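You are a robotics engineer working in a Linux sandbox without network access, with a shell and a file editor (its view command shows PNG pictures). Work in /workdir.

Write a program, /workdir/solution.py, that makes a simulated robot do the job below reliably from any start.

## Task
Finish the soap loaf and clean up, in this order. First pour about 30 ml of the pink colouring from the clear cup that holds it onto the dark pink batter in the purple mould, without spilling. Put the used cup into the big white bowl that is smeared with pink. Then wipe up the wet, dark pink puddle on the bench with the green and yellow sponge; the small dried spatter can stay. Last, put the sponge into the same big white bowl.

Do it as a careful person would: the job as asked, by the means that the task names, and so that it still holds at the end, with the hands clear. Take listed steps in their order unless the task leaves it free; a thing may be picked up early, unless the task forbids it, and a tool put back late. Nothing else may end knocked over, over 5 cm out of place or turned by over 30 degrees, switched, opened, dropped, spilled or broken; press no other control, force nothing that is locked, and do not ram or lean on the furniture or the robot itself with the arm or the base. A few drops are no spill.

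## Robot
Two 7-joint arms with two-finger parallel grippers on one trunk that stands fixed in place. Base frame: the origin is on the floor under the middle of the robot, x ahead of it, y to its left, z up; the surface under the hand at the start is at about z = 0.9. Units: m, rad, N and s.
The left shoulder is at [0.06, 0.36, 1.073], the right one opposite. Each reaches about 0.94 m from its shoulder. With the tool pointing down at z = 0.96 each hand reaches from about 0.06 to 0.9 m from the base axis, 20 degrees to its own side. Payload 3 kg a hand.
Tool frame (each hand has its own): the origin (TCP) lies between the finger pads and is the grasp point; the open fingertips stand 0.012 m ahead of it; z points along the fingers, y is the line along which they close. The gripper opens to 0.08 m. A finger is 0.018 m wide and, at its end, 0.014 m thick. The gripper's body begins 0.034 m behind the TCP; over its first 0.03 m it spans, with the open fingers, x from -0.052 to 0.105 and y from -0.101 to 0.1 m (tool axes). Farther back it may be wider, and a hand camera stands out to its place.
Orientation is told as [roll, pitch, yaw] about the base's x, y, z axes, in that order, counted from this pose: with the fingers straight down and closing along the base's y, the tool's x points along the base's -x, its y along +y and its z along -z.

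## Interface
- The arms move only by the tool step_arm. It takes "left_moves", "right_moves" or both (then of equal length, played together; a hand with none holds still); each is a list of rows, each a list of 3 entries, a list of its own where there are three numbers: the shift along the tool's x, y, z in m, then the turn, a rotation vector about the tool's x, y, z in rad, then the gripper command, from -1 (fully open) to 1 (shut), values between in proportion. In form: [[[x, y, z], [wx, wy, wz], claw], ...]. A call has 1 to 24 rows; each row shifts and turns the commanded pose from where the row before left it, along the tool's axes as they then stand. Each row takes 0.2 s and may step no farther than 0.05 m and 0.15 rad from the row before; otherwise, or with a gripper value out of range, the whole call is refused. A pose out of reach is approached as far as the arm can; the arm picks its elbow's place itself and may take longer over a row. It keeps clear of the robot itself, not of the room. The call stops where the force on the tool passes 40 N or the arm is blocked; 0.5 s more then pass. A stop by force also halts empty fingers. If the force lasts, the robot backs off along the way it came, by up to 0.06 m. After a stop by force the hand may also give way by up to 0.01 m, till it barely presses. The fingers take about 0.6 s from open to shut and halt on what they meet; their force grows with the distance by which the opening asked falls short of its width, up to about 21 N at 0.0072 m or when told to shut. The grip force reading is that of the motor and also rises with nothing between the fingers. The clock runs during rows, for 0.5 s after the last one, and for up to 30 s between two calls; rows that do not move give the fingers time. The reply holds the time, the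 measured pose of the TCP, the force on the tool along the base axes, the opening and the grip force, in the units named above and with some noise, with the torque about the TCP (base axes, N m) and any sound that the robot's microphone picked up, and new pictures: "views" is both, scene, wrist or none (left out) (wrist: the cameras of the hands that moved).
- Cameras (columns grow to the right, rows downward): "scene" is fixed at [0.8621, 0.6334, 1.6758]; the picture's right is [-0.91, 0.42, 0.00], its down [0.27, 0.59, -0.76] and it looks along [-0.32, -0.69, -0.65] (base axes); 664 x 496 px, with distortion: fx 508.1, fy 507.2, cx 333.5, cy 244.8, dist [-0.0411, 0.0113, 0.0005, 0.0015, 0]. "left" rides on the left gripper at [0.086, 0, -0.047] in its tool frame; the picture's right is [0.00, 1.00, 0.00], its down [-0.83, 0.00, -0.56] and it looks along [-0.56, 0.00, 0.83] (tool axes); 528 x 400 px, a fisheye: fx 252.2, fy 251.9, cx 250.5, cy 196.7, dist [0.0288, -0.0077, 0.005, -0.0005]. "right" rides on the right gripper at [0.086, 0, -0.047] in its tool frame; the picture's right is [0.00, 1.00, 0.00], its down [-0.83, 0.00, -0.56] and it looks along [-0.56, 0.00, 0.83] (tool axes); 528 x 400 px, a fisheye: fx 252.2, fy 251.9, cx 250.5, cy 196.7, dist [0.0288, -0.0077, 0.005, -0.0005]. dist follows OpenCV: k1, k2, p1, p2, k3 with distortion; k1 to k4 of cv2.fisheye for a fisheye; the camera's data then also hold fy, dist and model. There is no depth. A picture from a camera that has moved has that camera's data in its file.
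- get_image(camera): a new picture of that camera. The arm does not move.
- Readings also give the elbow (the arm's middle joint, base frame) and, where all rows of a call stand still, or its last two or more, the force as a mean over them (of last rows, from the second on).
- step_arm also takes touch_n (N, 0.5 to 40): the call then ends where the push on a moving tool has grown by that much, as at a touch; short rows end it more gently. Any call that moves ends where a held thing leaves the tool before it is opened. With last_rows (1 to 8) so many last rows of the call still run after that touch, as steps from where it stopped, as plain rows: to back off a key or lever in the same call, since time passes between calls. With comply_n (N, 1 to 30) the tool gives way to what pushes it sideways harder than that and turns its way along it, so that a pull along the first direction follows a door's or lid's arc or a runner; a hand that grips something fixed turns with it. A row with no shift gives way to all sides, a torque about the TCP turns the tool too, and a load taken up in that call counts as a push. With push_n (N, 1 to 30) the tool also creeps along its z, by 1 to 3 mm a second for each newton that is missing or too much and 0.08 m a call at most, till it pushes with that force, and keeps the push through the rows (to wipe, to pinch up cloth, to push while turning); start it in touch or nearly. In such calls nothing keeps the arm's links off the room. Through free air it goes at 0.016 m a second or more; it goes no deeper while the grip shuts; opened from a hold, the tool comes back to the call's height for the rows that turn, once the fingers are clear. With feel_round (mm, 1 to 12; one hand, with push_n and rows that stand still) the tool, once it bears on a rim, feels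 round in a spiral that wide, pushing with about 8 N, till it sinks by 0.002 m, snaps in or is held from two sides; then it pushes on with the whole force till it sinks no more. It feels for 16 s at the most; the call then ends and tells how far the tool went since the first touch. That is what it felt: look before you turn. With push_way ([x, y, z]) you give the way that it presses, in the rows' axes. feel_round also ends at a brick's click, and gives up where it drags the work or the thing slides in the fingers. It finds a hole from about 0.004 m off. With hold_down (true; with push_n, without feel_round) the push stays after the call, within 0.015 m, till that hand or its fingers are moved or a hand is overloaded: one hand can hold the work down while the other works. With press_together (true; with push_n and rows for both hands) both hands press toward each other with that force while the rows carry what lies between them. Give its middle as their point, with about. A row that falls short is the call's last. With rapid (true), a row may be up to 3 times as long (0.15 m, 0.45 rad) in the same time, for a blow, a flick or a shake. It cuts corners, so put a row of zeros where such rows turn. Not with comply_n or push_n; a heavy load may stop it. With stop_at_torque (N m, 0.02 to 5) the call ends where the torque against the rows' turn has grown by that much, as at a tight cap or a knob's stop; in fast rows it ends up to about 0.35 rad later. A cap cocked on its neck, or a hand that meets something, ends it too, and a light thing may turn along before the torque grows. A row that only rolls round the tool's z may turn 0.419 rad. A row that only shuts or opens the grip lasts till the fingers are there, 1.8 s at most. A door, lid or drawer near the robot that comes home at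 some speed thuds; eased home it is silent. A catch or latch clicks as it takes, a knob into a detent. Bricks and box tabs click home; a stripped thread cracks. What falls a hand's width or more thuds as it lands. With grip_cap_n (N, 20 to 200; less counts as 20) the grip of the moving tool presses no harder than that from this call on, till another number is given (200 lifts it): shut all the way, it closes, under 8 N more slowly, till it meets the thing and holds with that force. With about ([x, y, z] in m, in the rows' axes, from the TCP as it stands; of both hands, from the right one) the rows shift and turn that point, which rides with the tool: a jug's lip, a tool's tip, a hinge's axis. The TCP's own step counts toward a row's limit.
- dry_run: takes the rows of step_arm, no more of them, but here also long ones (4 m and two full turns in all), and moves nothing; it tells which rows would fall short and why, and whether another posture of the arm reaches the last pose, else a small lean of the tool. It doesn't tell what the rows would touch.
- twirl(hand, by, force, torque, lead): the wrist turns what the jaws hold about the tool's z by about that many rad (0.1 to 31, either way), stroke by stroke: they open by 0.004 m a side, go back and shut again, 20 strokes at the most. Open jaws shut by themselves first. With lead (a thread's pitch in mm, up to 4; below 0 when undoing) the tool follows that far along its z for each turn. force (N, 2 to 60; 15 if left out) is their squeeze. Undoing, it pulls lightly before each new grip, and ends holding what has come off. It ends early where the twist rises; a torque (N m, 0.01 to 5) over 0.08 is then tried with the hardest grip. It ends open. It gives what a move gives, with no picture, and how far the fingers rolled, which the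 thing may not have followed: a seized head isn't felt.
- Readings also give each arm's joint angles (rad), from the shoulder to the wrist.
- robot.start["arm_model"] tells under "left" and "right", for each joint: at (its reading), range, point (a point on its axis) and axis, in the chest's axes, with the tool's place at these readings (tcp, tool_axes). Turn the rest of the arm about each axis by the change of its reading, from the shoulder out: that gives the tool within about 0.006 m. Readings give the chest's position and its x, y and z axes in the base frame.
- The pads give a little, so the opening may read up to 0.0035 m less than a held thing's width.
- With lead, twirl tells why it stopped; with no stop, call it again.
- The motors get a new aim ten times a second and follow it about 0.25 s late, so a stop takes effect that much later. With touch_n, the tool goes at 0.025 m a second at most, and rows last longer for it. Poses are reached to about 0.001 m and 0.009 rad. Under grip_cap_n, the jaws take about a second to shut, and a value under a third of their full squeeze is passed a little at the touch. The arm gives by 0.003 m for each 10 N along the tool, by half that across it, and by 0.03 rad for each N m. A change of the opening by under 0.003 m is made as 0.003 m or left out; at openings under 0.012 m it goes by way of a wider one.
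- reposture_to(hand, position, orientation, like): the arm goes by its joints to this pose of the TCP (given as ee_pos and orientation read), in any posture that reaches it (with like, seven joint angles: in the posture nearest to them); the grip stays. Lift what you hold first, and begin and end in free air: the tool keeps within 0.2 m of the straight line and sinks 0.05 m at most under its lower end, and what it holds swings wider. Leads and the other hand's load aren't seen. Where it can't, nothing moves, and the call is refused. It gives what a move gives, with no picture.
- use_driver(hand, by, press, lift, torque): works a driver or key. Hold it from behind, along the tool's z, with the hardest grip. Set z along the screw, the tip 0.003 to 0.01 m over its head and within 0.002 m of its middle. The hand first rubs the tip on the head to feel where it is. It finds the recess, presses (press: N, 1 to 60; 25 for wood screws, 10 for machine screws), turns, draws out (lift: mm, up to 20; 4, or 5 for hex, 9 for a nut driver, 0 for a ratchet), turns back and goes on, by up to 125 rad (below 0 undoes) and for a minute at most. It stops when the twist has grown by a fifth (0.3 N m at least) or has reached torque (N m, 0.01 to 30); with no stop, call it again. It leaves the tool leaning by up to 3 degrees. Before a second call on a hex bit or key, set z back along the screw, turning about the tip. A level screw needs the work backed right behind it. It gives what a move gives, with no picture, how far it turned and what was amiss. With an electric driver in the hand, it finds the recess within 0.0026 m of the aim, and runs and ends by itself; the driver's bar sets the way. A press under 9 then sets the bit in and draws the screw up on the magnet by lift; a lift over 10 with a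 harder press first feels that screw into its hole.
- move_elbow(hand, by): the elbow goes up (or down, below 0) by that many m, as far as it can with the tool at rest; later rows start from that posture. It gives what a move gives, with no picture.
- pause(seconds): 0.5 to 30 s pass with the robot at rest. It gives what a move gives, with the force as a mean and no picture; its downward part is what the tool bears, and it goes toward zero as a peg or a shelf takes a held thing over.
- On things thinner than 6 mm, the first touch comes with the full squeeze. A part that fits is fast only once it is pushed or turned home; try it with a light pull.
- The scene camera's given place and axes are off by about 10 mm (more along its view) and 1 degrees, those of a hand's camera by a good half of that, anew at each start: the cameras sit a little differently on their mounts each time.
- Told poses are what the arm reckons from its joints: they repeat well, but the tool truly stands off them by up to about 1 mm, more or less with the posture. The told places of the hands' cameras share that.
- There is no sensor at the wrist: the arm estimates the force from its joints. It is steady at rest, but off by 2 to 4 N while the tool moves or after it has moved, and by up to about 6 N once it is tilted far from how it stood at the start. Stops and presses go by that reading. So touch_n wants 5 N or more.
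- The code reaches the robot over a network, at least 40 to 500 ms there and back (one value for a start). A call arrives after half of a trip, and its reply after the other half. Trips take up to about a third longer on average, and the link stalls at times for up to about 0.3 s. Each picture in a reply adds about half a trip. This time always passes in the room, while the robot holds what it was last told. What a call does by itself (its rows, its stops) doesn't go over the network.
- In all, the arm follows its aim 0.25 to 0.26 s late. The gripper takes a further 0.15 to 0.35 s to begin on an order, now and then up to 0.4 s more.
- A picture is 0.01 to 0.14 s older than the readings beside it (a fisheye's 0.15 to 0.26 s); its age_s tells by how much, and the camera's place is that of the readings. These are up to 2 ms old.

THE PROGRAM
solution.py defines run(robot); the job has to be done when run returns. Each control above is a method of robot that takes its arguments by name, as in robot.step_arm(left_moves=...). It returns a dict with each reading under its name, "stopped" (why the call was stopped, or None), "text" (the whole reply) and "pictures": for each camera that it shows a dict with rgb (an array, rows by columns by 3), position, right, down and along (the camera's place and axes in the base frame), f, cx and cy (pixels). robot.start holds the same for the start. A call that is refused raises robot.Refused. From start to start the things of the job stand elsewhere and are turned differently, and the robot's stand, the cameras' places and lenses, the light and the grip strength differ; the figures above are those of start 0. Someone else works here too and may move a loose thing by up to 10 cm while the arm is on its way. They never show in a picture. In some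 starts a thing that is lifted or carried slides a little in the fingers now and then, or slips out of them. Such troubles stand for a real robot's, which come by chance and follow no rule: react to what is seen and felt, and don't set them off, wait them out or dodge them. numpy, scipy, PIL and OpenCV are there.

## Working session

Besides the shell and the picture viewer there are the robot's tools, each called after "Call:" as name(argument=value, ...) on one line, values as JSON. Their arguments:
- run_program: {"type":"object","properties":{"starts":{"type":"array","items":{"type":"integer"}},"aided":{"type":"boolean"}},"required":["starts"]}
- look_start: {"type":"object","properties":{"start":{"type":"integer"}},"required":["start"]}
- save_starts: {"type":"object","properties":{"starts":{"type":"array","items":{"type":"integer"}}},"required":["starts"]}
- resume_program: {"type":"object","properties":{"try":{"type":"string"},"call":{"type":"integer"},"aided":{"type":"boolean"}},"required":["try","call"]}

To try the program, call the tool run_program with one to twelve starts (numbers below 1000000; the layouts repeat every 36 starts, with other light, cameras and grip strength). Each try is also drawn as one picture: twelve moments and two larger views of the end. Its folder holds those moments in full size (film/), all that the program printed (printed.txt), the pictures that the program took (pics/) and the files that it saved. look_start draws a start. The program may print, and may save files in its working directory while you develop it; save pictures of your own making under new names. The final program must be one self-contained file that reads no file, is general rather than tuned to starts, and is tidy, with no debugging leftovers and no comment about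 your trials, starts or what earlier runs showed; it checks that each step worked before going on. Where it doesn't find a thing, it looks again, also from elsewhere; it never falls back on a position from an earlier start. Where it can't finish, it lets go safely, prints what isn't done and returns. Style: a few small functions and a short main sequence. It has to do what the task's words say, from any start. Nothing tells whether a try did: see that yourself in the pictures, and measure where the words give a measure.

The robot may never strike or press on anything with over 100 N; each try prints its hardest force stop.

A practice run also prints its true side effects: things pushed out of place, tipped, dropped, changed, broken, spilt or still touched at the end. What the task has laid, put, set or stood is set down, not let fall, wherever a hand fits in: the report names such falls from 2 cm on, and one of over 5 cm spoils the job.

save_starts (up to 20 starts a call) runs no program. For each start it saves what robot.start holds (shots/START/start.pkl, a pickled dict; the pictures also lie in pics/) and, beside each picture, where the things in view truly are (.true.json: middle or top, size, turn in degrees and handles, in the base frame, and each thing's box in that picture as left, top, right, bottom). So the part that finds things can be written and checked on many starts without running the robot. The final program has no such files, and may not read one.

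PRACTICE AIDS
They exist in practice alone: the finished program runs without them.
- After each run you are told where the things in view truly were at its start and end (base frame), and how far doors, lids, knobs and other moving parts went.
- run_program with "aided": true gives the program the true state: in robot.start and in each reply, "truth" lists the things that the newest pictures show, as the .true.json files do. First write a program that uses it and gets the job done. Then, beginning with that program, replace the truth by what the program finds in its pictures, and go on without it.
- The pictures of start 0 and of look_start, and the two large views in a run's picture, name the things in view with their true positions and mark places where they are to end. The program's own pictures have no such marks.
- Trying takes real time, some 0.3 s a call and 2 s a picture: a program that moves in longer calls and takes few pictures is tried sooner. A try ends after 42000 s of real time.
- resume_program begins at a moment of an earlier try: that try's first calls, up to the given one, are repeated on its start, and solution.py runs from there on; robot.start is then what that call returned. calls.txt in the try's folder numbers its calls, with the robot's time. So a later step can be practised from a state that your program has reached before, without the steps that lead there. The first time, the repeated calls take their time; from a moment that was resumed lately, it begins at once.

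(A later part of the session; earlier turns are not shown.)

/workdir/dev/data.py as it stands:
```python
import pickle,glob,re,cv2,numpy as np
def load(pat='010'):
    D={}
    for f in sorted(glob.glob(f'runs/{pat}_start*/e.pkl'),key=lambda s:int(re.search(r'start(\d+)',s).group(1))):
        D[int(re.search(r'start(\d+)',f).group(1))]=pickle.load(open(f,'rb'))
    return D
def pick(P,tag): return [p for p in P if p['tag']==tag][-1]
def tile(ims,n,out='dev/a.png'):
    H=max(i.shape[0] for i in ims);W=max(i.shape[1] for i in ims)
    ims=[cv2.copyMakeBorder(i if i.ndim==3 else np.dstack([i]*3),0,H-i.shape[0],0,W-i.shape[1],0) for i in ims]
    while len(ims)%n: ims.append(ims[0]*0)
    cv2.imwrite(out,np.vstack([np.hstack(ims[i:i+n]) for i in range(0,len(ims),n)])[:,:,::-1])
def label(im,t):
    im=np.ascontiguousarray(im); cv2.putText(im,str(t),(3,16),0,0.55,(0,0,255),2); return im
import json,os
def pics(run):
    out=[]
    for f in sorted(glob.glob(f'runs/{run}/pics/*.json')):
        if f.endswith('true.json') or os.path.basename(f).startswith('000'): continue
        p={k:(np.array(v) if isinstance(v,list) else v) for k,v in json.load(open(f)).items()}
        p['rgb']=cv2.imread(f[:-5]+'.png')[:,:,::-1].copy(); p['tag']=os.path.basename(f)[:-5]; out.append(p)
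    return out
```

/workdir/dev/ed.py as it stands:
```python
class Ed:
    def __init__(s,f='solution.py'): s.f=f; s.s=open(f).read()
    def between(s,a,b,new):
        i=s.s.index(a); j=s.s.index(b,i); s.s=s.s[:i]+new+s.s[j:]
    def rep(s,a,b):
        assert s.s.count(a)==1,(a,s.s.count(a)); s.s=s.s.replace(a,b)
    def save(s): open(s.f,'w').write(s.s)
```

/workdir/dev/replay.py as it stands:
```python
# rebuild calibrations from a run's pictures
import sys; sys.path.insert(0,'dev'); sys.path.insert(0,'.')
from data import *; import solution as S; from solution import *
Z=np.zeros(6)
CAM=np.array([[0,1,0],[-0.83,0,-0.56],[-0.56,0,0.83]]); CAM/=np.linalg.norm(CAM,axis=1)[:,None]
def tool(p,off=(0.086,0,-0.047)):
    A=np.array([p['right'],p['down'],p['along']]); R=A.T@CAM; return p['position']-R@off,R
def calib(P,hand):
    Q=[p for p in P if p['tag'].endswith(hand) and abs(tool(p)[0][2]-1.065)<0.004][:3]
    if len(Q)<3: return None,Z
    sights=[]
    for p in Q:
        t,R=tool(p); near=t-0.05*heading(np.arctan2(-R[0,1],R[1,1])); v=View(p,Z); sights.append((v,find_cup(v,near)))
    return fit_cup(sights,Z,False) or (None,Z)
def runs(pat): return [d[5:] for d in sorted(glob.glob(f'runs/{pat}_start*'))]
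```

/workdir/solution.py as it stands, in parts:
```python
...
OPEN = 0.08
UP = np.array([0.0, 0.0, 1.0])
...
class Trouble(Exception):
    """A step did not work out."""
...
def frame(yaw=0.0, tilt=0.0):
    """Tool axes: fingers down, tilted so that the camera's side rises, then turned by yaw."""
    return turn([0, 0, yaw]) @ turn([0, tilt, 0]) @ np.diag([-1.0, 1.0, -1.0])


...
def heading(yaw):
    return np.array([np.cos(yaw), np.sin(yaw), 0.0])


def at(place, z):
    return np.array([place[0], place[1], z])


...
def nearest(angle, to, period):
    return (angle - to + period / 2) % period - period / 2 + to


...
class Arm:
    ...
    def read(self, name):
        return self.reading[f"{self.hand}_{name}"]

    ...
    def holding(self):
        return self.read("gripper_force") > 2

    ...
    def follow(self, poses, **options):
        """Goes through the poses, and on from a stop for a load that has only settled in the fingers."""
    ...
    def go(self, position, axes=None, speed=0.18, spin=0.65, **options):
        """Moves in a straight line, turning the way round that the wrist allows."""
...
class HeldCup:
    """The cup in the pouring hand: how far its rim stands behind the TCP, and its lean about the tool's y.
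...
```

```bash
cd /workdir && cat > dev/e24.py <<'EOF'
from ed import Ed
e=Ed()
e.rep('''        if abs(sides - 1).max() < 0.3 and greenness[blob].mean() > 0.03:
''','''        leeway = 0.3 if greenness[blob].mean() > 0.03 else 0.15  # other things are yellow too
        if abs(sides - 1).max() < leeway:
''')
e.rep('''             (job.wipe_puddle, job.left), (job.put_sponge_away, job.left)]''','''             (job.wipe_puddle, job.left), (job.put_sponge_away, job.left), (job.left.park, job.left)]''')
e.save()
EOF
python dev/e24.py && python dev/mock.py && cp solution.py dev/solution_v5.py && cat > dev/mkinject.py <<'EOF'
import pickle,sys,json
PLAN=json.loads(sys.argv[1])
keys={tuple(round(float(x),2) for x in pickle.load(open(f'shots/{s}/start.pkl','rb'))['right_ee_pos']):v for s,v in PLAN.items()}
assert len(keys)==len(PLAN)
s=open(sys.argv[2]).read()+'''

# ---- practice only: injected faults
KEYS=%r
TODO=[]
def due(name):
    if name in TODO:
        TODO.remove(name); print('  >>',name); return True
_run,_search,_take_cup,_lift,_check,_pour,_locate_bowl,_rub,_go=run,Arm.search,take_cup,Arm.lift,HeldCup.check,pour,locate_bowl,rub,Arm.go
def search(arm,name,find,places,axes):
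    f=_search(arm,name,find,places,axes)
    if name=='cup' and due('survey'): f=[(f[0][0]+[-0.05,0.08,0],f[0][1]),f[1]]
    if name=='sponge' and due('sponge1'): f=(f[0]+[0.07,-0.07,0],f[1]+0.5)
    if name=='sponge' and due('sponge2'): f=(f[0]+0.1*heading(nearest(f[1],-0.6,np.pi)+np.pi),f[1])
    if name=='mould' and due('mould1'): f=(f[0]+[0,0.09,0],f[1])
    if name=='mould' and due('mould2'): f=(f[0]+[-0.08,-0.05,0],f[1])
    if name=='bowl' and due('bowl1'): f=f+[0,-0.095,0]
    if name=='bowl' and due('bowl2'): f=f+[-0.095,0,0]
    return f
Arm.search=search
def take_cup(arm,cup,axes):
    if due('cup_'+arm.hand): cup=cup+([-0.06,0.07,0] if arm.hand=='right' else [0.02,0.095,0])
    if due('near_'+arm.hand): cup=cup+[-0.015,0.015,0]
    return _take_cup(arm,cup,axes)
def slip(arm):
    arm.gap=OPEN; arm.follow([(arm.position,arm.axes)]*6)
def lift(arm):
    what='cup' if arm.gap>0.05 else 'flat' if arm.gap>0.033 else 'slant'
    if due('slip_%%s_%%s'%%(what,arm.hand)):
        arm.go(arm.position+(0.012 if what=='cup' else 0.045)*UP,speed=0.05); slip(arm)
    _lift(arm)
    if what=='slant' and due('slip_carry'):
        arm.go(at(arm.position,1.03),frame(np.pi+0.4,0.55),speed=0.1); slip(arm)
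Arm.lift=lift
N=[0]
def check(held):
    N[0]+=1
    if N[0]==3 and due('after_pour'): raise Trouble('injected')
    if N[0]==2 and due('before_pour'): raise Trouble('injected')
    return _check(held)
HeldCup.check=check
def pour(held,mould,first,last):
    if due('under'): last-=0.14
    return _pour(held,mould,first,last)
def locate_bowl(arm,near):
    if arm.holding() and arm.gap<0.05 and due('bowl3'): near=near+[-0.05,0.08,0]
    if arm.holding() and arm.gap<0.05 and due('slip_bowl'):
        arm.go(at(near,1.09)-[0.057,0,0],frame(np.pi,0.1),speed=0.1); slip(arm)
    return _locate_bowl(arm,near)
def rub(arm,patch):
    if due('slip_rub'):
        x,hi=patch[:,0].mean(),patch[:,1].max()
        arm.go([x,hi+0.05,0.96],frame(),speed=0.12); arm.go([x,hi+0.05,0.9225],speed=0.05); arm.go([x,hi-0.005,0.9225],speed=0.025); arm.go([x,hi-0.005,0.945],speed=0.05); slip(arm)
    return _rub(arm,patch)
def run(robot):
    p=np.array(robot.start['right_ee_pos']); TODO.extend(min(KEYS.items(),key=lambda k:np.linalg.norm(p-k[0]))[1])
    _run(robot); print('left over',TODO)
'''%keys
open('solution.py','w').write(s)
EOF
python dev/mkinject.py '{"1":["cup_right","sponge1","bowl1"],"3":["survey","cup_left","bowl3","sponge2"],"6":["mould1","bowl2","slip_rub"],"8":["mould2","near_right","near_left","slip_bowl"],"10":["slip_cup_right","slip_cup_left","slip_flat_left","slip_slant_left"],"7":["after_pour","slip_carry"],"12":["under"],"19":["before_pour"]}' dev/solution_v5.py && python -c "import solution; print(len(solution.KEYS))"
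```

```text
Poured 29.4 ml of 71.9 ml.
Done.
219.09999999999735 154 27
8
```

Call:
run_program(starts=[1,3,6,8,10,7,12,19], aided=true)

```text
start 1: the program ran to its end; ended at 294 s after 171 calls; force stops 0; side effects: none; picture: runs/021_start1/film.png
truly, at the start (base frame, m): colour cup middle [0.549, -0.168, 0.939], turned -45.0 degrees; purple soap mould middle [0.892, -0.067, 0.943], turned -94.0 degrees; batter bowl middle [0.797, 0.139, 0.962], turned -96.0 degrees; sponge middle [0.326, 0.021, 0.916]; bottle cap middle [0.811, -0.305, 1.057], turned 0.0 degrees; jar lid middle [0.714, -0.335, 0.983], turned -90.0 degrees; jar lid middle [0.725, -0.399, 1.009], turned -90.0 degrees; gold mica jar middle [0.725, -0.399, 0.995], turned -90.0 degrees; jar lid middle [0.726, -0.398, 0.973], turned 80.0 degrees; sugar jar middle [0.714, -0.335, 0.943], turned -90.0 degrees; jar lid middle [0.781, -0.413, 0.993], turned -88.0 degrees; lotion base bottle middle [0.811, -0.305, 0.981], turned 0.0 degrees; jar lid middle [0.78, -0.357, 0.951], turned -162.0 degrees; batter scoop middle [0.778, -0.199, 0.914], turned -1.0 degrees; jar lid middle [0.727, -0.467, 0.973], turned -125.0 degrees; umber oxide jar middle [0.726, -0.398, 0.938], turned 80.0 degrees
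truly, at the end (base frame, m): colour cup middle [0.824, 0.114, 0.943], turned 163.0 degrees; purple soap mould middle [0.892, -0.067, 0.943], turned -94.0 degrees; batter bowl middle [0.802, 0.138, 0.962], turned -95.0 degrees; sponge middle [0.754, 0.121, 0.952]; batter jug middle [0.415, 0.62, 0.98], turned -70.0 degrees; black spatula middle [0.37, -0.548, 0.905], turned -90.0 degrees; bottle cap middle [0.741, -0.569, 1.093], turned -60.0 degrees; jar lid middle [0.725, -0.399, 1.009], turned -90.0 degrees
truly, parts that move: mister head slides from 0 (shut) to 7 (open) mm: -0 at the start, -0 to -0 on the way, -0 at the end; scoop release wire turns from 0 (shut) to 2 (open) degrees: -0 at the start, -0 to -0 on the way, -0 at the end; pump head slides from 0 (shut) to 7 (open) mm: -0 at the start, -0 to -0 on the way, -0 at the end; blender button slides from 0 (shut) to 2 (open) mm: -0 at the start, -0 to -0 on the way, -0 at the end; thermometer button slides from 0 (shut) to 2 (open) mm: -0 at the start, -0 to -0 on the way, -0 at the end
  >> cup_right
Poured 29.5 ml of 72.8 ml.
  >> bowl1
  >> sponge1
Done.
left over []

start 3: the program ran to its end; ended at 364 s after 217 calls; force stops 0; side effects: none; picture: runs/021_start3/film.png
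truly, at the start (base frame, m): colour cup middle [0.447, -0.286, 0.939], turned -67.0 degrees; purple soap mould middle [0.892, -0.067, 0.943], turned -94.0 degrees; batter bowl middle [0.797, 0.139, 0.962], turned -96.0 degrees; sponge middle [0.36, -0.077, 0.916]; jar lid middle [0.714, -0.335, 0.983], turned -90.0 degrees; jar lid middle [0.725, -0.399, 1.009], turned -90.0 degrees; bottle cap middle [0.811, -0.305, 1.057], turned 0.0 degrees; gold mica jar middle [0.725, -0.399, 0.995], turned -90.0 degrees; blender button middle [0.738, 0.295, 0.953], slid to -0.0 (shut 0.0, open 0.002); jar lid middle [0.726, -0.398, 0.973], turned 80.0 degrees; stick blender middle [0.699, 0.301, 0.925], turned 79.0 degrees; sugar jar middle [0.714, -0.335, 0.943], turned -90.0 degrees; jar lid middle [0.888, 0.25, 1.047], turned -120.0 degrees; brown measuring spoon middle [0.761, 0.25, 0.908], turned -154.0 degrees; steel measuring spoon middle [0.749, 0.262, 0.906], turned -167.0 degrees; jar lid middle [0.781, -0.413, 0.993], turned -88.0 degrees
truly, at the end (base frame, m): colour cup middle [0.816, 0.119, 0.943], turned 135.0 degrees; purple soap mould middle [0.892, -0.067, 0.943], turned -94.0 degrees; batter bowl middle [0.797, 0.139, 0.962], turned -96.0 degrees; sponge middle [0.749, 0.121, 0.952]; batter jug middle [0.415, 0.62, 0.98], turned -70.0 degrees; black spatula middle [0.37, -0.548, 0.905], turned -90.0 degrees; bottle cap middle [0.741, -0.569, 1.093], turned -60.0 degrees; jar lid middle [0.725, -0.399, 1.009], turned -90.0 degrees
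truly, parts that move: blender button slides from 0 (shut) to 2 (open) mm: -0 at the start, -0 to -0 on the way, -0 at the end; mister head slides from 0 (shut) to 7 (open) mm: -0 at the start, -0 to -0 on the way, -0 at the end; scoop release wire turns from 0 (shut) to 2 (open) degrees: -0 at the start, -0 to -0 on the way, -0 at the end; pump head slides from 0 (shut) to 7 (open) mm: -0 at the start, -0 to -0 on the way, -0 at the end; thermometer button slides from 0 (shut) to 2 (open) mm: -0 at the start, -0 to -0 on the way, -0 at the end
  >> survey
pour_colouring: the right hand lost its load
pour_colouring: the right hand lost its load
Poured 29.8 ml of 72.9 ml.
  >> cup_left
  >> sponge2
  >> bowl3
Done.
left over []

start 6: the program ran to its end; ended at 315 s after 192 calls; force stops 0; side effects: none; picture: runs/021_start6/film.png
truly, at the start (base frame, m): colour cup middle [0.462, -0.138, 0.939], turned -111.0 degrees; purple soap mould middle [0.842, -0.017, 0.943], turned -94.0 degrees; batter bowl middle [0.747, 0.189, 0.962], turned -96.0 degrees; sponge middle [0.389, 0.107, 0.916]; bottle cap middle [0.761, -0.255, 1.057], turned 0.0 degrees; jar lid middle [0.675, -0.349, 1.009], turned -90.0 degrees; jar lid middle [0.664, -0.285, 0.983], turned -90.0 degrees; gold mica jar middle [0.675, -0.349, 0.995], turned -90.0 degrees; bottle cap middle [0.691, -0.519, 1.093], turned -60.0 degrees; jar lid middle [0.676, -0.348, 0.973], turned 80.0 degrees; jar lid middle [0.731, -0.363, 0.993], turned -88.0 degrees; jar lid middle [0.841, -0.337, 1.06], turned -90.0 degrees; bottle cap middle [0.868, -0.395, 1.096], turned -102.0 degrees; copper mica jar middle [0.841, -0.337, 1.043], turned -90.0 degrees; jar lid middle [0.677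, -0.417, 0.973], turned -125.0 degrees; lotion base bottle middle [0.761, -0.255, 0.981], turned 0.0 degrees
truly, at the end (base frame, m): colour cup middle [0.769, 0.169, 0.943], turned 93.0 degrees; purple soap mould middle [0.842, -0.017, 0.943], turned -94.0 degrees; batter bowl middle [0.747, 0.189, 0.962], turned -96.0 degrees; sponge middle [0.701, 0.171, 0.952]; black spatula middle [0.32, -0.498, 0.905], turned -90.0 degrees; batter jug middle [0.365, 0.67, 0.98], turned -70.0 degrees; bottle cap middle [0.691, -0.519, 1.093], turned -60.0 degrees; jar lid middle [0.675, -0.349, 1.009], turned -90.0 degrees; gold mica jar middle [0.675, -0.349, 0.995], turned -90.0 degrees; jar lid middle [0.677, -0.417, 0.973], turned -125.0 degrees; infrared thermometer middle [0.61, 0.44, 0.916], turned -78.0 degrees; water bottle middle [0.691, -0.519, 0.998], turned -60.0 degrees; jar lid middle [0.676, -0.348, 0.973], turned 80.0 degrees; jar lid middle [0.664, -0.285, 0.983], turned -90.0 degrees; thermometer button middle [0.659, 0.426, 0.932], slid to -0.0 (shut 0.0, open 0.002)
truly, parts that move: mister head slides from 0 (shut) to 7 (open) mm: -0 at the start, -0 to -0 on the way, -0 at the end; scoop release wire turns from 0 (shut) to 2 (open) degrees: -0 at the start, -0 to -0 on the way, -0 at the end; blender button slides from 0 (shut) to 2 (open) mm: -0 at the start, -0 to -0 on the way, -0 at the end; turmeric lid lever turns from 0 (shut) to 85 (open) degrees: -0 at the start, -0 to -0 on the way, -0 at the end; pump head slides from 0 (shut) to 7 (open) mm: -0 at the start, -0 to -0 on the way, -0 at the end; thermometer button slides from 0 (shut) to 2 (open) mm: -0 at the start, -0 to -0 on the way, -0 at the end
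  >> mould1
Poured 30.2 ml of 73.4 ml.
  >> bowl2
  >> slip_rub
wipe_puddle: the left hand lost its load
Done.
left over []

start 8: the program ran to its end; ended at 347 s after 192 calls; force stops 0; side effects: sponge was let fall 4 cm into its place; picture: runs/021_start8/film.png
truly, at the start (base frame, m): colour cup middle [0.442, -0.184, 0.939], turned -129.0 degrees; purple soap mould middle [0.892, -0.067, 0.943], turned -94.0 degrees; batter bowl middle [0.797, 0.139, 0.962], turned -96.0 degrees; sponge middle [0.473, 0.148, 0.916]; bottle cap middle [0.811, -0.305, 1.057], turned 0.0 degrees; jar lid middle [0.714, -0.335, 0.983], turned -90.0 degrees; jar lid middle [0.725, -0.399, 1.009], turned -90.0 degrees; gold mica jar middle [0.725, -0.399, 0.995], turned -90.0 degrees; jar lid middle [0.726, -0.398, 0.973], turned 80.0 degrees; sugar jar middle [0.714, -0.335, 0.943], turned -90.0 degrees; lotion base bottle middle [0.811, -0.305, 0.981], turned 0.0 degrees; jar lid middle [0.781, -0.413, 0.993], turned -88.0 degrees; batter scoop middle [0.778, -0.199, 0.914], turned -1.0 degrees; jar lid middle [0.78, -0.357, 0.951], turned -162.0 degrees; mister head middle [0.873, -0.296, 1.006], slid to -0.0 (shut 0.0, open 0.007); umber oxide jar middle [0.726, -0.398, 0.938], turned 80.0 degrees
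truly, at the end (base frame, m): colour cup middle [0.816, 0.119, 0.943], turned 77.0 degrees; purple soap mould middle [0.892, -0.067, 0.943], turned -94.0 degrees; batter bowl middle [0.797, 0.139, 0.962], turned -96.0 degrees; sponge middle [0.739, 0.121, 1.009]; batter jug middle [0.415, 0.62, 0.98], turned -70.0 degrees; black spatula middle [0.37, -0.548, 0.905], turned -90.0 degrees; bottle cap middle [0.741, -0.569, 1.093], turned -60.0 degrees; jar lid middle [0.725, -0.399, 1.009], turned -90.0 degrees
truly, parts that move: mister head slides from 0 (shut) to 7 (open) mm: -0 at the start, -0 to -0 on the way, -0 at the end; scoop release wire turns from 0 (shut) to 2 (open) degrees: -0 at the start, -0 to -0 on the way, -0 at the end; pump head slides from 0 (shut) to 7 (open) mm: -0 at the start, -0 to -0 on the way, -0 at the end; turmeric lid lever turns from 0 (shut) to 85 (open) degrees: -0 at the start, -0 to -0 on the way, -0 at the end; blender button slides from 0 (shut) to 2 (open) mm: -0 at the start, -0 to -0 on the way, -0 at the end; thermometer button slides from 0 (shut) to 2 (open) mm: -0 at the start, -0 to -0 on the way, -0 at the end
  >> mould2
  >> near_right
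Poured 29.9 ml of 73.7 ml.
  >> near_left
  >> slip_bowl
put_sponge_away: the left hand lost its load
Done.
left over []

start 10: the program ran to its end; ended at 459 s after 239 calls; force stops 0; side effects: none; picture: runs/021_start10/film.png
truly, at the start (base frame, m): colour cup middle [0.381, -0.242, 0.939], turned 29.0 degrees; purple soap mould middle [0.842, -0.067, 0.943], turned -94.0 degrees; batter bowl middle [0.747, 0.139, 0.962], turned -96.0 degrees; sponge middle [0.375, 0.089, 0.916]; bottle cap middle [0.761, -0.305, 1.057], turned 0.0 degrees; jar lid middle [0.675, -0.399, 1.009], turned -90.0 degrees; blender button middle [0.688, 0.295, 0.953], slid to -0.0 (shut 0.0, open 0.002); jar lid middle [0.664, -0.335, 0.983], turned -90.0 degrees; stick blender middle [0.649, 0.301, 0.925], turned 79.0 degrees; gold mica jar middle [0.675, -0.399, 0.995], turned -90.0 degrees; jar lid middle [0.676, -0.398, 0.973], turned 80.0 degrees; steel measuring spoon middle [0.699, 0.262, 0.906], turned -167.0 degrees; brown measuring spoon middle [0.711, 0.25, 0.908], turned -154.0 degrees; bottle cap middle [0.691, -0.569, 1.093], turned -60.0 degrees; jar lid middle [0.731, -0.413, 0.993], turned -88.0 degrees; jar lid middle [0.838, 0.25, 1.047], turned -120.0 degrees
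truly, at the end (base frame, m): colour cup middle [0.777, 0.122, 0.943], turned -128.0 degrees; purple soap mould middle [0.842, -0.067, 0.943], turned -94.0 degrees; batter bowl middle [0.755, 0.139, 0.962], turned -96.0 degrees; sponge middle [0.708, 0.122, 0.952]; batter jug middle [0.365, 0.62, 0.98], turned -70.0 degrees; black spatula middle [0.32, -0.548, 0.905], turned -90.0 degrees; bottle cap middle [0.691, -0.569, 1.093], turned -60.0 degrees; jar lid middle [0.675, -0.399, 1.009], turned -90.0 degrees; gold mica jar middle [0.675, -0.399, 0.995], turned -90.0 degrees; jar lid middle [0.664, -0.335, 0.983], turned -90.0 degrees; jar lid middle [0.677, -0.467, 0.973], turned -125.0 degrees; jar lid middle [0.676, -0.398, 0.973], turned 80.0 degrees; stick blender cord middle [0.567, 0.607, 0.91]; infrared thermometer middle [0.61, 0.39, 0.916], turned -78.0 degrees; water bottle middle [0.691, -0.569, 0.998], turned -60.0 degrees; thermometer button middle [0.659, 0.376, 0.932], slid to -0.0 (shut 0.0, open 0.002)
truly, parts that move: blender button slides from 0 (shut) to 2 (open) mm: -0 at the start, -0 to -0 on the way, -0 at the end; mister head slides from 0 (shut) to 7 (open) mm: -0 at the start, -0 to -0 on the way, -0 at the end; scoop release wire turns from 0 (shut) to 2 (open) degrees: -0 at the start, -0 to -0 on the way, -0 at the end; pump head slides from 0 (shut) to 7 (open) mm: -0 at the start, -0 to -0 on the way, -0 at the end; thermometer button slides from 0 (shut) to 2 (open) mm: -0 at the start, -0 to -0 on the way, -0 at the end
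  >> slip_cup_right
pour_colouring: the right hand lost its load
Poured 31.1 ml of 72.3 ml.
  >> slip_cup_left
put_cup_away: the left hand lost its load
  >> slip_flat_left
wipe_puddle: the left hand lost its load
  >> slip_slant_left
put_sponge_away: the left hand lost its load
Done.
left over []

start 7: the program ran to its end; ended at 401 s after 215 calls; force stops 0; side effects: none; picture: runs/021_start7/film.png
truly, at the start (base frame, m): colour cup middle [0.52, -0.351, 0.939], turned -143.0 degrees; purple soap mould middle [0.892, -0.067, 0.943], turned -94.0 degrees; batter bowl middle [0.797, 0.139, 0.962], turned -96.0 degrees; sponge middle [0.45, 0.246, 0.916]; jar lid middle [0.725, -0.399, 1.009], turned -90.0 degrees; bottle cap middle [0.811, -0.305, 1.057], turned 0.0 degrees; jar lid middle [0.714, -0.335, 0.983], turned -90.0 degrees; gold mica jar middle [0.725, -0.399, 0.995], turned -90.0 degrees; jar lid middle [0.726, -0.398, 0.973], turned 80.0 degrees; bottle cap middle [0.741, -0.569, 1.093], turned -60.0 degrees; jar lid middle [0.781, -0.413, 0.993], turned -88.0 degrees; sugar jar middle [0.714, -0.335, 0.943], turned -90.0 degrees; jar lid middle [0.727, -0.467, 0.973], turned -125.0 degrees; jar lid middle [0.78, -0.357, 0.951], turned -162.0 degrees; lotion base bottle middle [0.811, -0.305, 0.981], turned 0.0 degrees; umber oxide jar middle [0.726, -0.398, 0.938], turned 80.0 degrees
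truly, at the end (base frame, m): colour cup middle [0.828, 0.118, 0.943], turned 68.0 degrees; purple soap mould middle [0.892, -0.067, 0.943], turned -94.0 degrees; batter bowl middle [0.806, 0.138, 0.962], turned -94.0 degrees; sponge middle [0.758, 0.12, 0.952]; batter jug middle [0.415, 0.62, 0.98], turned -70.0 degrees; black spatula middle [0.37, -0.548, 0.905], turned -90.0 degrees; bottle cap middle [0.741, -0.569, 1.093], turned -60.0 degrees; jar lid middle [0.725, -0.399, 1.009], turned -90.0 degrees
truly, parts that move: mister head slides from 0 (shut) to 7 (open) mm: -0 at the start, -0 to -0 on the way, -0 at the end; scoop release wire turns from 0 (shut) to 2 (open) degrees: -0 at the start, -0 to -0 on the way, -0 at the end; pump head slides from 0 (shut) to 7 (open) mm: -0 at the start, -0 to -0 on the way, -0 at the end; white clay lid lever turns from 0 (shut) to 85 (open) degrees: -0 at the start, -0 to -0 on the way, -0 at the end; blender button slides from 0 (shut) to 2 (open) mm: -0 at the start, -0 to -0 on the way, -0 at the end; thermometer button slides from 0 (shut) to 2 (open) mm: -0 at the start, -0 to -0 on the way, -0 at the end
  >> after_pour
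pour_colouring: injected
Poured 32.2 ml of 71.8 ml.
  >> slip_carry
put_sponge_away: the left hand lost its load
Done.
left over []

start 12: the program ran to its end; ended at 412 s after 238 calls; force stops 0; side effects: none; picture: runs/021_start12/film.png
truly, at the start (base frame, m): colour cup middle [0.358, -0.152, 0.939], turned 29.0 degrees; purple soap mould middle [0.843, -0.017, 0.943], turned -94.0 degrees; batter bowl middle [0.747, 0.189, 0.962], turned -96.0 degrees; sponge middle [0.443, 0.229, 0.916]; jar lid middle [0.838, 0.3, 1.047], turned -120.0 degrees; jar lid middle [0.664, -0.285, 0.983], turned -90.0 degrees; bottle cap middle [0.761, -0.255, 1.057], turned 0.0 degrees; blender button middle [0.688, 0.345, 0.953], slid to -0.0 (shut 0.0, open 0.002); jar lid middle [0.675, -0.349, 1.009], turned -90.0 degrees; gold mica jar middle [0.675, -0.349, 0.995], turned -90.0 degrees; stick blender middle [0.649, 0.352, 0.925], turned 79.0 degrees; jar lid middle [0.676, -0.348, 0.973], turned 80.0 degrees; sugar jar middle [0.664, -0.285, 0.943], turned -90.0 degrees; thermometer button middle [0.659, 0.427, 0.932], slid to -0.0 (shut 0.0, open 0.002); blender shaft middle [0.92, 0.218, 1.06], turned 168.0 degrees; batter scoop middle [0.728, -0.149, 0.914], turned -1.0 degrees
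truly, at the end (base frame, m): colour cup middle [0.769, 0.169, 0.943], turned 66.0 degrees; purple soap mould middle [0.842, -0.017, 0.943], turned -94.0 degrees; batter bowl middle [0.747, 0.189, 0.962], turned -96.0 degrees; sponge middle [0.701, 0.17, 0.952]; black spatula middle [0.32, -0.498, 0.905], turned -90.0 degrees; batter jug middle [0.365, 0.67, 0.98], turned -70.0 degrees; bottle cap middle [0.691, -0.519, 1.093], turned -60.0 degrees; jar lid middle [0.675, -0.349, 1.009], turned -90.0 degrees; gold mica jar middle [0.675, -0.349, 0.995], turned -90.0 degrees; jar lid middle [0.677, -0.417, 0.973], turned -125.0 degrees; infrared thermometer middle [0.61, 0.44, 0.916], turned -78.0 degrees; jar lid middle [0.676, -0.348, 0.973], turned 80.0 degrees; water bottle middle [0.691, -0.519, 0.998], turned -60.0 degrees; jar lid middle [0.664, -0.285, 0.983], turned -90.0 degrees; thermometer button middle [0.659, 0.427, 0.932], slid to -0.0 (shut 0.0, open 0.002)
truly, parts that move: blender button slides from 0 (shut) to 2 (open) mm: -0 at the start, -0 to -0 on the way, -0 at the end; thermometer button slides from 0 (shut) to 2 (open) mm: -0 at the start, -0 to -0 on the way, -0 at the end; mister head slides from 0 (shut) to 7 (open) mm: -0 at the start, -0 to -0 on the way, -0 at the end; scoop release wire turns from 0 (shut) to 2 (open) degrees: -0 at the start, -0 to -0 on the way, -0 at the end; pump head slides from 0 (shut) to 7 (open) mm: -0 at the start, -0 to -0 on the way, -0 at the end
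  >> under
pour_colouring: the right hand met something on its way down
pour_colouring: the right hand met something on its way down
pour_colouring: the right hand met something on its way down
Poured 34.6 ml of 73.3 ml.
Done.
left over []

start 19: the program ran to its end; ended at 332 s after 188 calls; force stops 0; side effects: none; picture: runs/021_start19/film.png
truly, at the start (base frame, m): colour cup middle [0.545, -0.282, 0.939], turned 25.0 degrees; purple soap mould middle [0.842, -0.017, 0.943], turned -94.0 degrees; batter bowl middle [0.747, 0.189, 0.962], turned -96.0 degrees; sponge middle [0.28, 0.045, 0.916]; bottle cap middle [0.761, -0.255, 1.057], turned 0.0 degrees; jar lid middle [0.664, -0.285, 0.983], turned -90.0 degrees; jar lid middle [0.675, -0.349, 1.009], turned -90.0 degrees; gold mica jar middle [0.675, -0.349, 0.995], turned -90.0 degrees; jar lid middle [0.676, -0.348, 0.973], turned 80.0 degrees; jar lid middle [0.731, -0.363, 0.993], turned -88.0 degrees; sugar jar middle [0.664, -0.285, 0.943], turned -90.0 degrees; bottle cap middle [0.691, -0.519, 1.093], turned -60.0 degrees; lotion base bottle middle [0.761, -0.255, 0.981], turned 0.0 degrees; jar lid middle [0.841, -0.337, 1.06], turned -90.0 degrees; jar lid middle [0.73, -0.307, 0.951], turned -162.0 degrees; jar lid middle [0.677, -0.417, 0.973], turned -125.0 degrees
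truly, at the end (base frame, m): colour cup middle [0.77, 0.174, 0.943], turned -128.0 degrees; purple soap mould middle [0.842, -0.017, 0.943], turned -94.0 degrees; batter bowl middle [0.748, 0.189, 0.962], turned -97.0 degrees; sponge middle [0.702, 0.17, 0.952]; black spatula middle [0.32, -0.498, 0.905], turned -90.0 degrees; batter jug middle [0.365, 0.67, 0.98], turned -70.0 degrees; bottle cap middle [0.691, -0.519, 1.093], turned -60.0 degrees; jar lid middle [0.675, -0.349, 1.009], turned -90.0 degrees; gold mica jar middle [0.675, -0.349, 0.995], turned -90.0 degrees; jar lid middle [0.677, -0.417, 0.973], turned -125.0 degrees; infrared thermometer middle [0.61, 0.44, 0.916], turned -78.0 degrees; water bottle middle [0.691, -0.519, 0.998], turned -60.0 degrees; jar lid middle [0.676, -0.348, 0.973], turned 80.0 degrees; jar lid middle [0.664, -0.285, 0.983], turned -90.0 degrees; thermometer button middle [0.659, 0.426, 0.932], slid to -0.0 (shut 0.0, open 0.002)
truly, parts that move: mister head slides from 0 (shut) to 7 (open) mm: -0 at the start, -0 to -0 on the way, -0 at the end; scoop release wire turns from 0 (shut) to 2 (open) degrees: -0 at the start, -0 to -0 on the way, -0 at the end; pump head slides from 0 (shut) to 7 (open) mm: -0 at the start, -0 to -0 on the way, -0 at the end; thermometer button slides from 0 (shut) to 2 (open) mm: -0 at the start, -0 to -0 on the way, -0 at the end; blender button slides from 0 (shut) to 2 (open) mm: -0 at the start, -0 to -0 on the way, -0 at the end
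  >> before_pour
pour_colouring: injected
Poured 29.6 ml of 73.9 ml.
Done.
left over []
```

```bash
cd /workdir && cp solution.py dev/inject1.py && cp dev/solution_v5.py solution.py && awk '$1>15&&$1<90{printf "%s:%s:%s ", $1,$2,substr($4,1,1)}' runs/021_start3/calls.txt; echo; echo; awk '$1>50&&$1<125{printf "%s:%s:%s ", $1,$2,substr($4,1,1)}' runs/021_start12/calls.txt; echo; cat > dev/t30.py <<'EOF'
from replay import *
ims=[]
for r,lo,hi in ('021_start3',0,18),('021_start12',10,24):
    P=[p for p in pics(r)][lo:hi]
    for p in P:
        t,R=tool(p)
        if p['tag'].endswith('right') and t[2]<1.01:
            print(r,p['tag'],t.round(4)); ims.append(label(cv2.resize(p['rgb'][60:400,60:460],None,fx=.8,fy=.8,interpolation=cv2.INTER_AREA),r[4:]+' '+p['tag'][:3]))
    while len(ims)%6: ims.append(ims[0]*0)
tile(ims,6)
EOF
python dev/t30.py
```

```text
16:25.9:g 17:29.6:s 18:30.9:p 19:31.1:g 20:32.6:s 21:34.0:s 22:35.1:p 23:35.4:g 24:36.4:s 25:38.5:s 26:40.8:s 27:42.0:p 28:42.3:g 29:44.4:s 30:45.7:s 31:48.0:s 32:49.5:s 33:50.4:s 34:52.9:s 35:54.1:p 36:54.3:g 37:57.2:s 38:58.4:p 39:58.6:g 40:60.3:s 41:61.6:s 42:62.8:p 43:62.9:g 44:64.0:s 45:66.1:s 46:68.2:s 47:69.4:p 48:69.6:g 49:71.2:s 50:73.2:s 51:75.4:s 52:76.3:s 53:78.8:s 54:80.0:p 55:80.2:g 56:83.4:s 57:84.6:p 58:84.8:g 59:86.5:s 60:87.9:s 61:89.1:p 62:89.3:g 63:90.3:s 64:92.5:s 65:94.8:s 66:96.0:p 67:96.2:g 68:98.2:s 69:100.3:s 70:105.8:s 71:107.9:s 72:111.8:s 73:113.0:p 74:113.2:g 75:115.3:s 76:119.6:s 77:120.8:p 78:121.0:g 79:122.1:s 80:127.6:s 81:130.7:s 82:135.4:p 83:136.3:s 84:139.7:s 85:140.9:p 86:141.1:g 87:143.0:s 88:146.9:s 89:148.1:p 

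51:93.6:s 52:95.5:s 53:96.4:s 54:97.9:s 55:99.1:p 56:99.2:g 57:105.4:s 58:106.7:s 59:107.8:p 60:108.0:g 61:109.1:s 62:110.7:s 63:112.6:s 64:114.9:s 65:115.8:s 66:117.6:s 67:118.8:p 68:119.0:g 69:121.5:s 70:122.7:p 71:122.9:g 72:124.7:s 73:125.9:s 74:127.1:p 75:127.3:g 76:128.3:s 77:130.0:s 78:131.9:s 79:134.2:s 80:135.0:s 81:136.9:s 82:138.1:p 83:138.2:g 84:140.8:s 85:142.0:p 86:142.2:g 87:143.7:s 88:145.0:s 89:146.1:p 90:146.3:g 91:147.4:s 92:149.0:s 93:150.9:s 94:153.2:s 95:154.1:s 96:155.9:s 97:157.1:p 98:157.3:g 99:159.7:s 100:160.9:p 101:161.0:g 102:162.8:s 103:164.1:s 104:165.3:p 105:165.7:g 106:166.7:s 107:168.8:s 108:171.1:s 109:172.2:p 110:172.4:g 111:174.5:s 112:176.5:s 113:182.0:s 114:184.1:s 115:188.0:s 116:189.2:p 117:189.3:g 118:191.6:s 119:196.2:s 120:197.4:p 121:197.6:g 122:198.7:s 123:204.1:s 124:207.4:s 
021_start3 028_right [ 0.4488 -0.2892  1.0057]
021_start3 034_right [ 0.4493 -0.2889  0.9712]
021_start3 052_right [ 0.4449 -0.3021  1.0058]
021_start3 058_right [ 0.4452 -0.3017  0.9716]
021_start3 076_right [ 0.4429 -0.3016  1.0062]
021_start3 082_right [ 0.4431 -0.3015  0.9713]
021_start12 077_right [ 0.4918 -0.1115  1.0059]
021_start12 095_right [ 0.4917 -0.1105  1.0059]
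021_start12 112_right [ 0.492  -0.1106  1.0054]
021_start12 129_right [ 0.492  -0.1102  1.0064]
021_start12 135_right [ 0.4922 -0.1104  0.9709]
```

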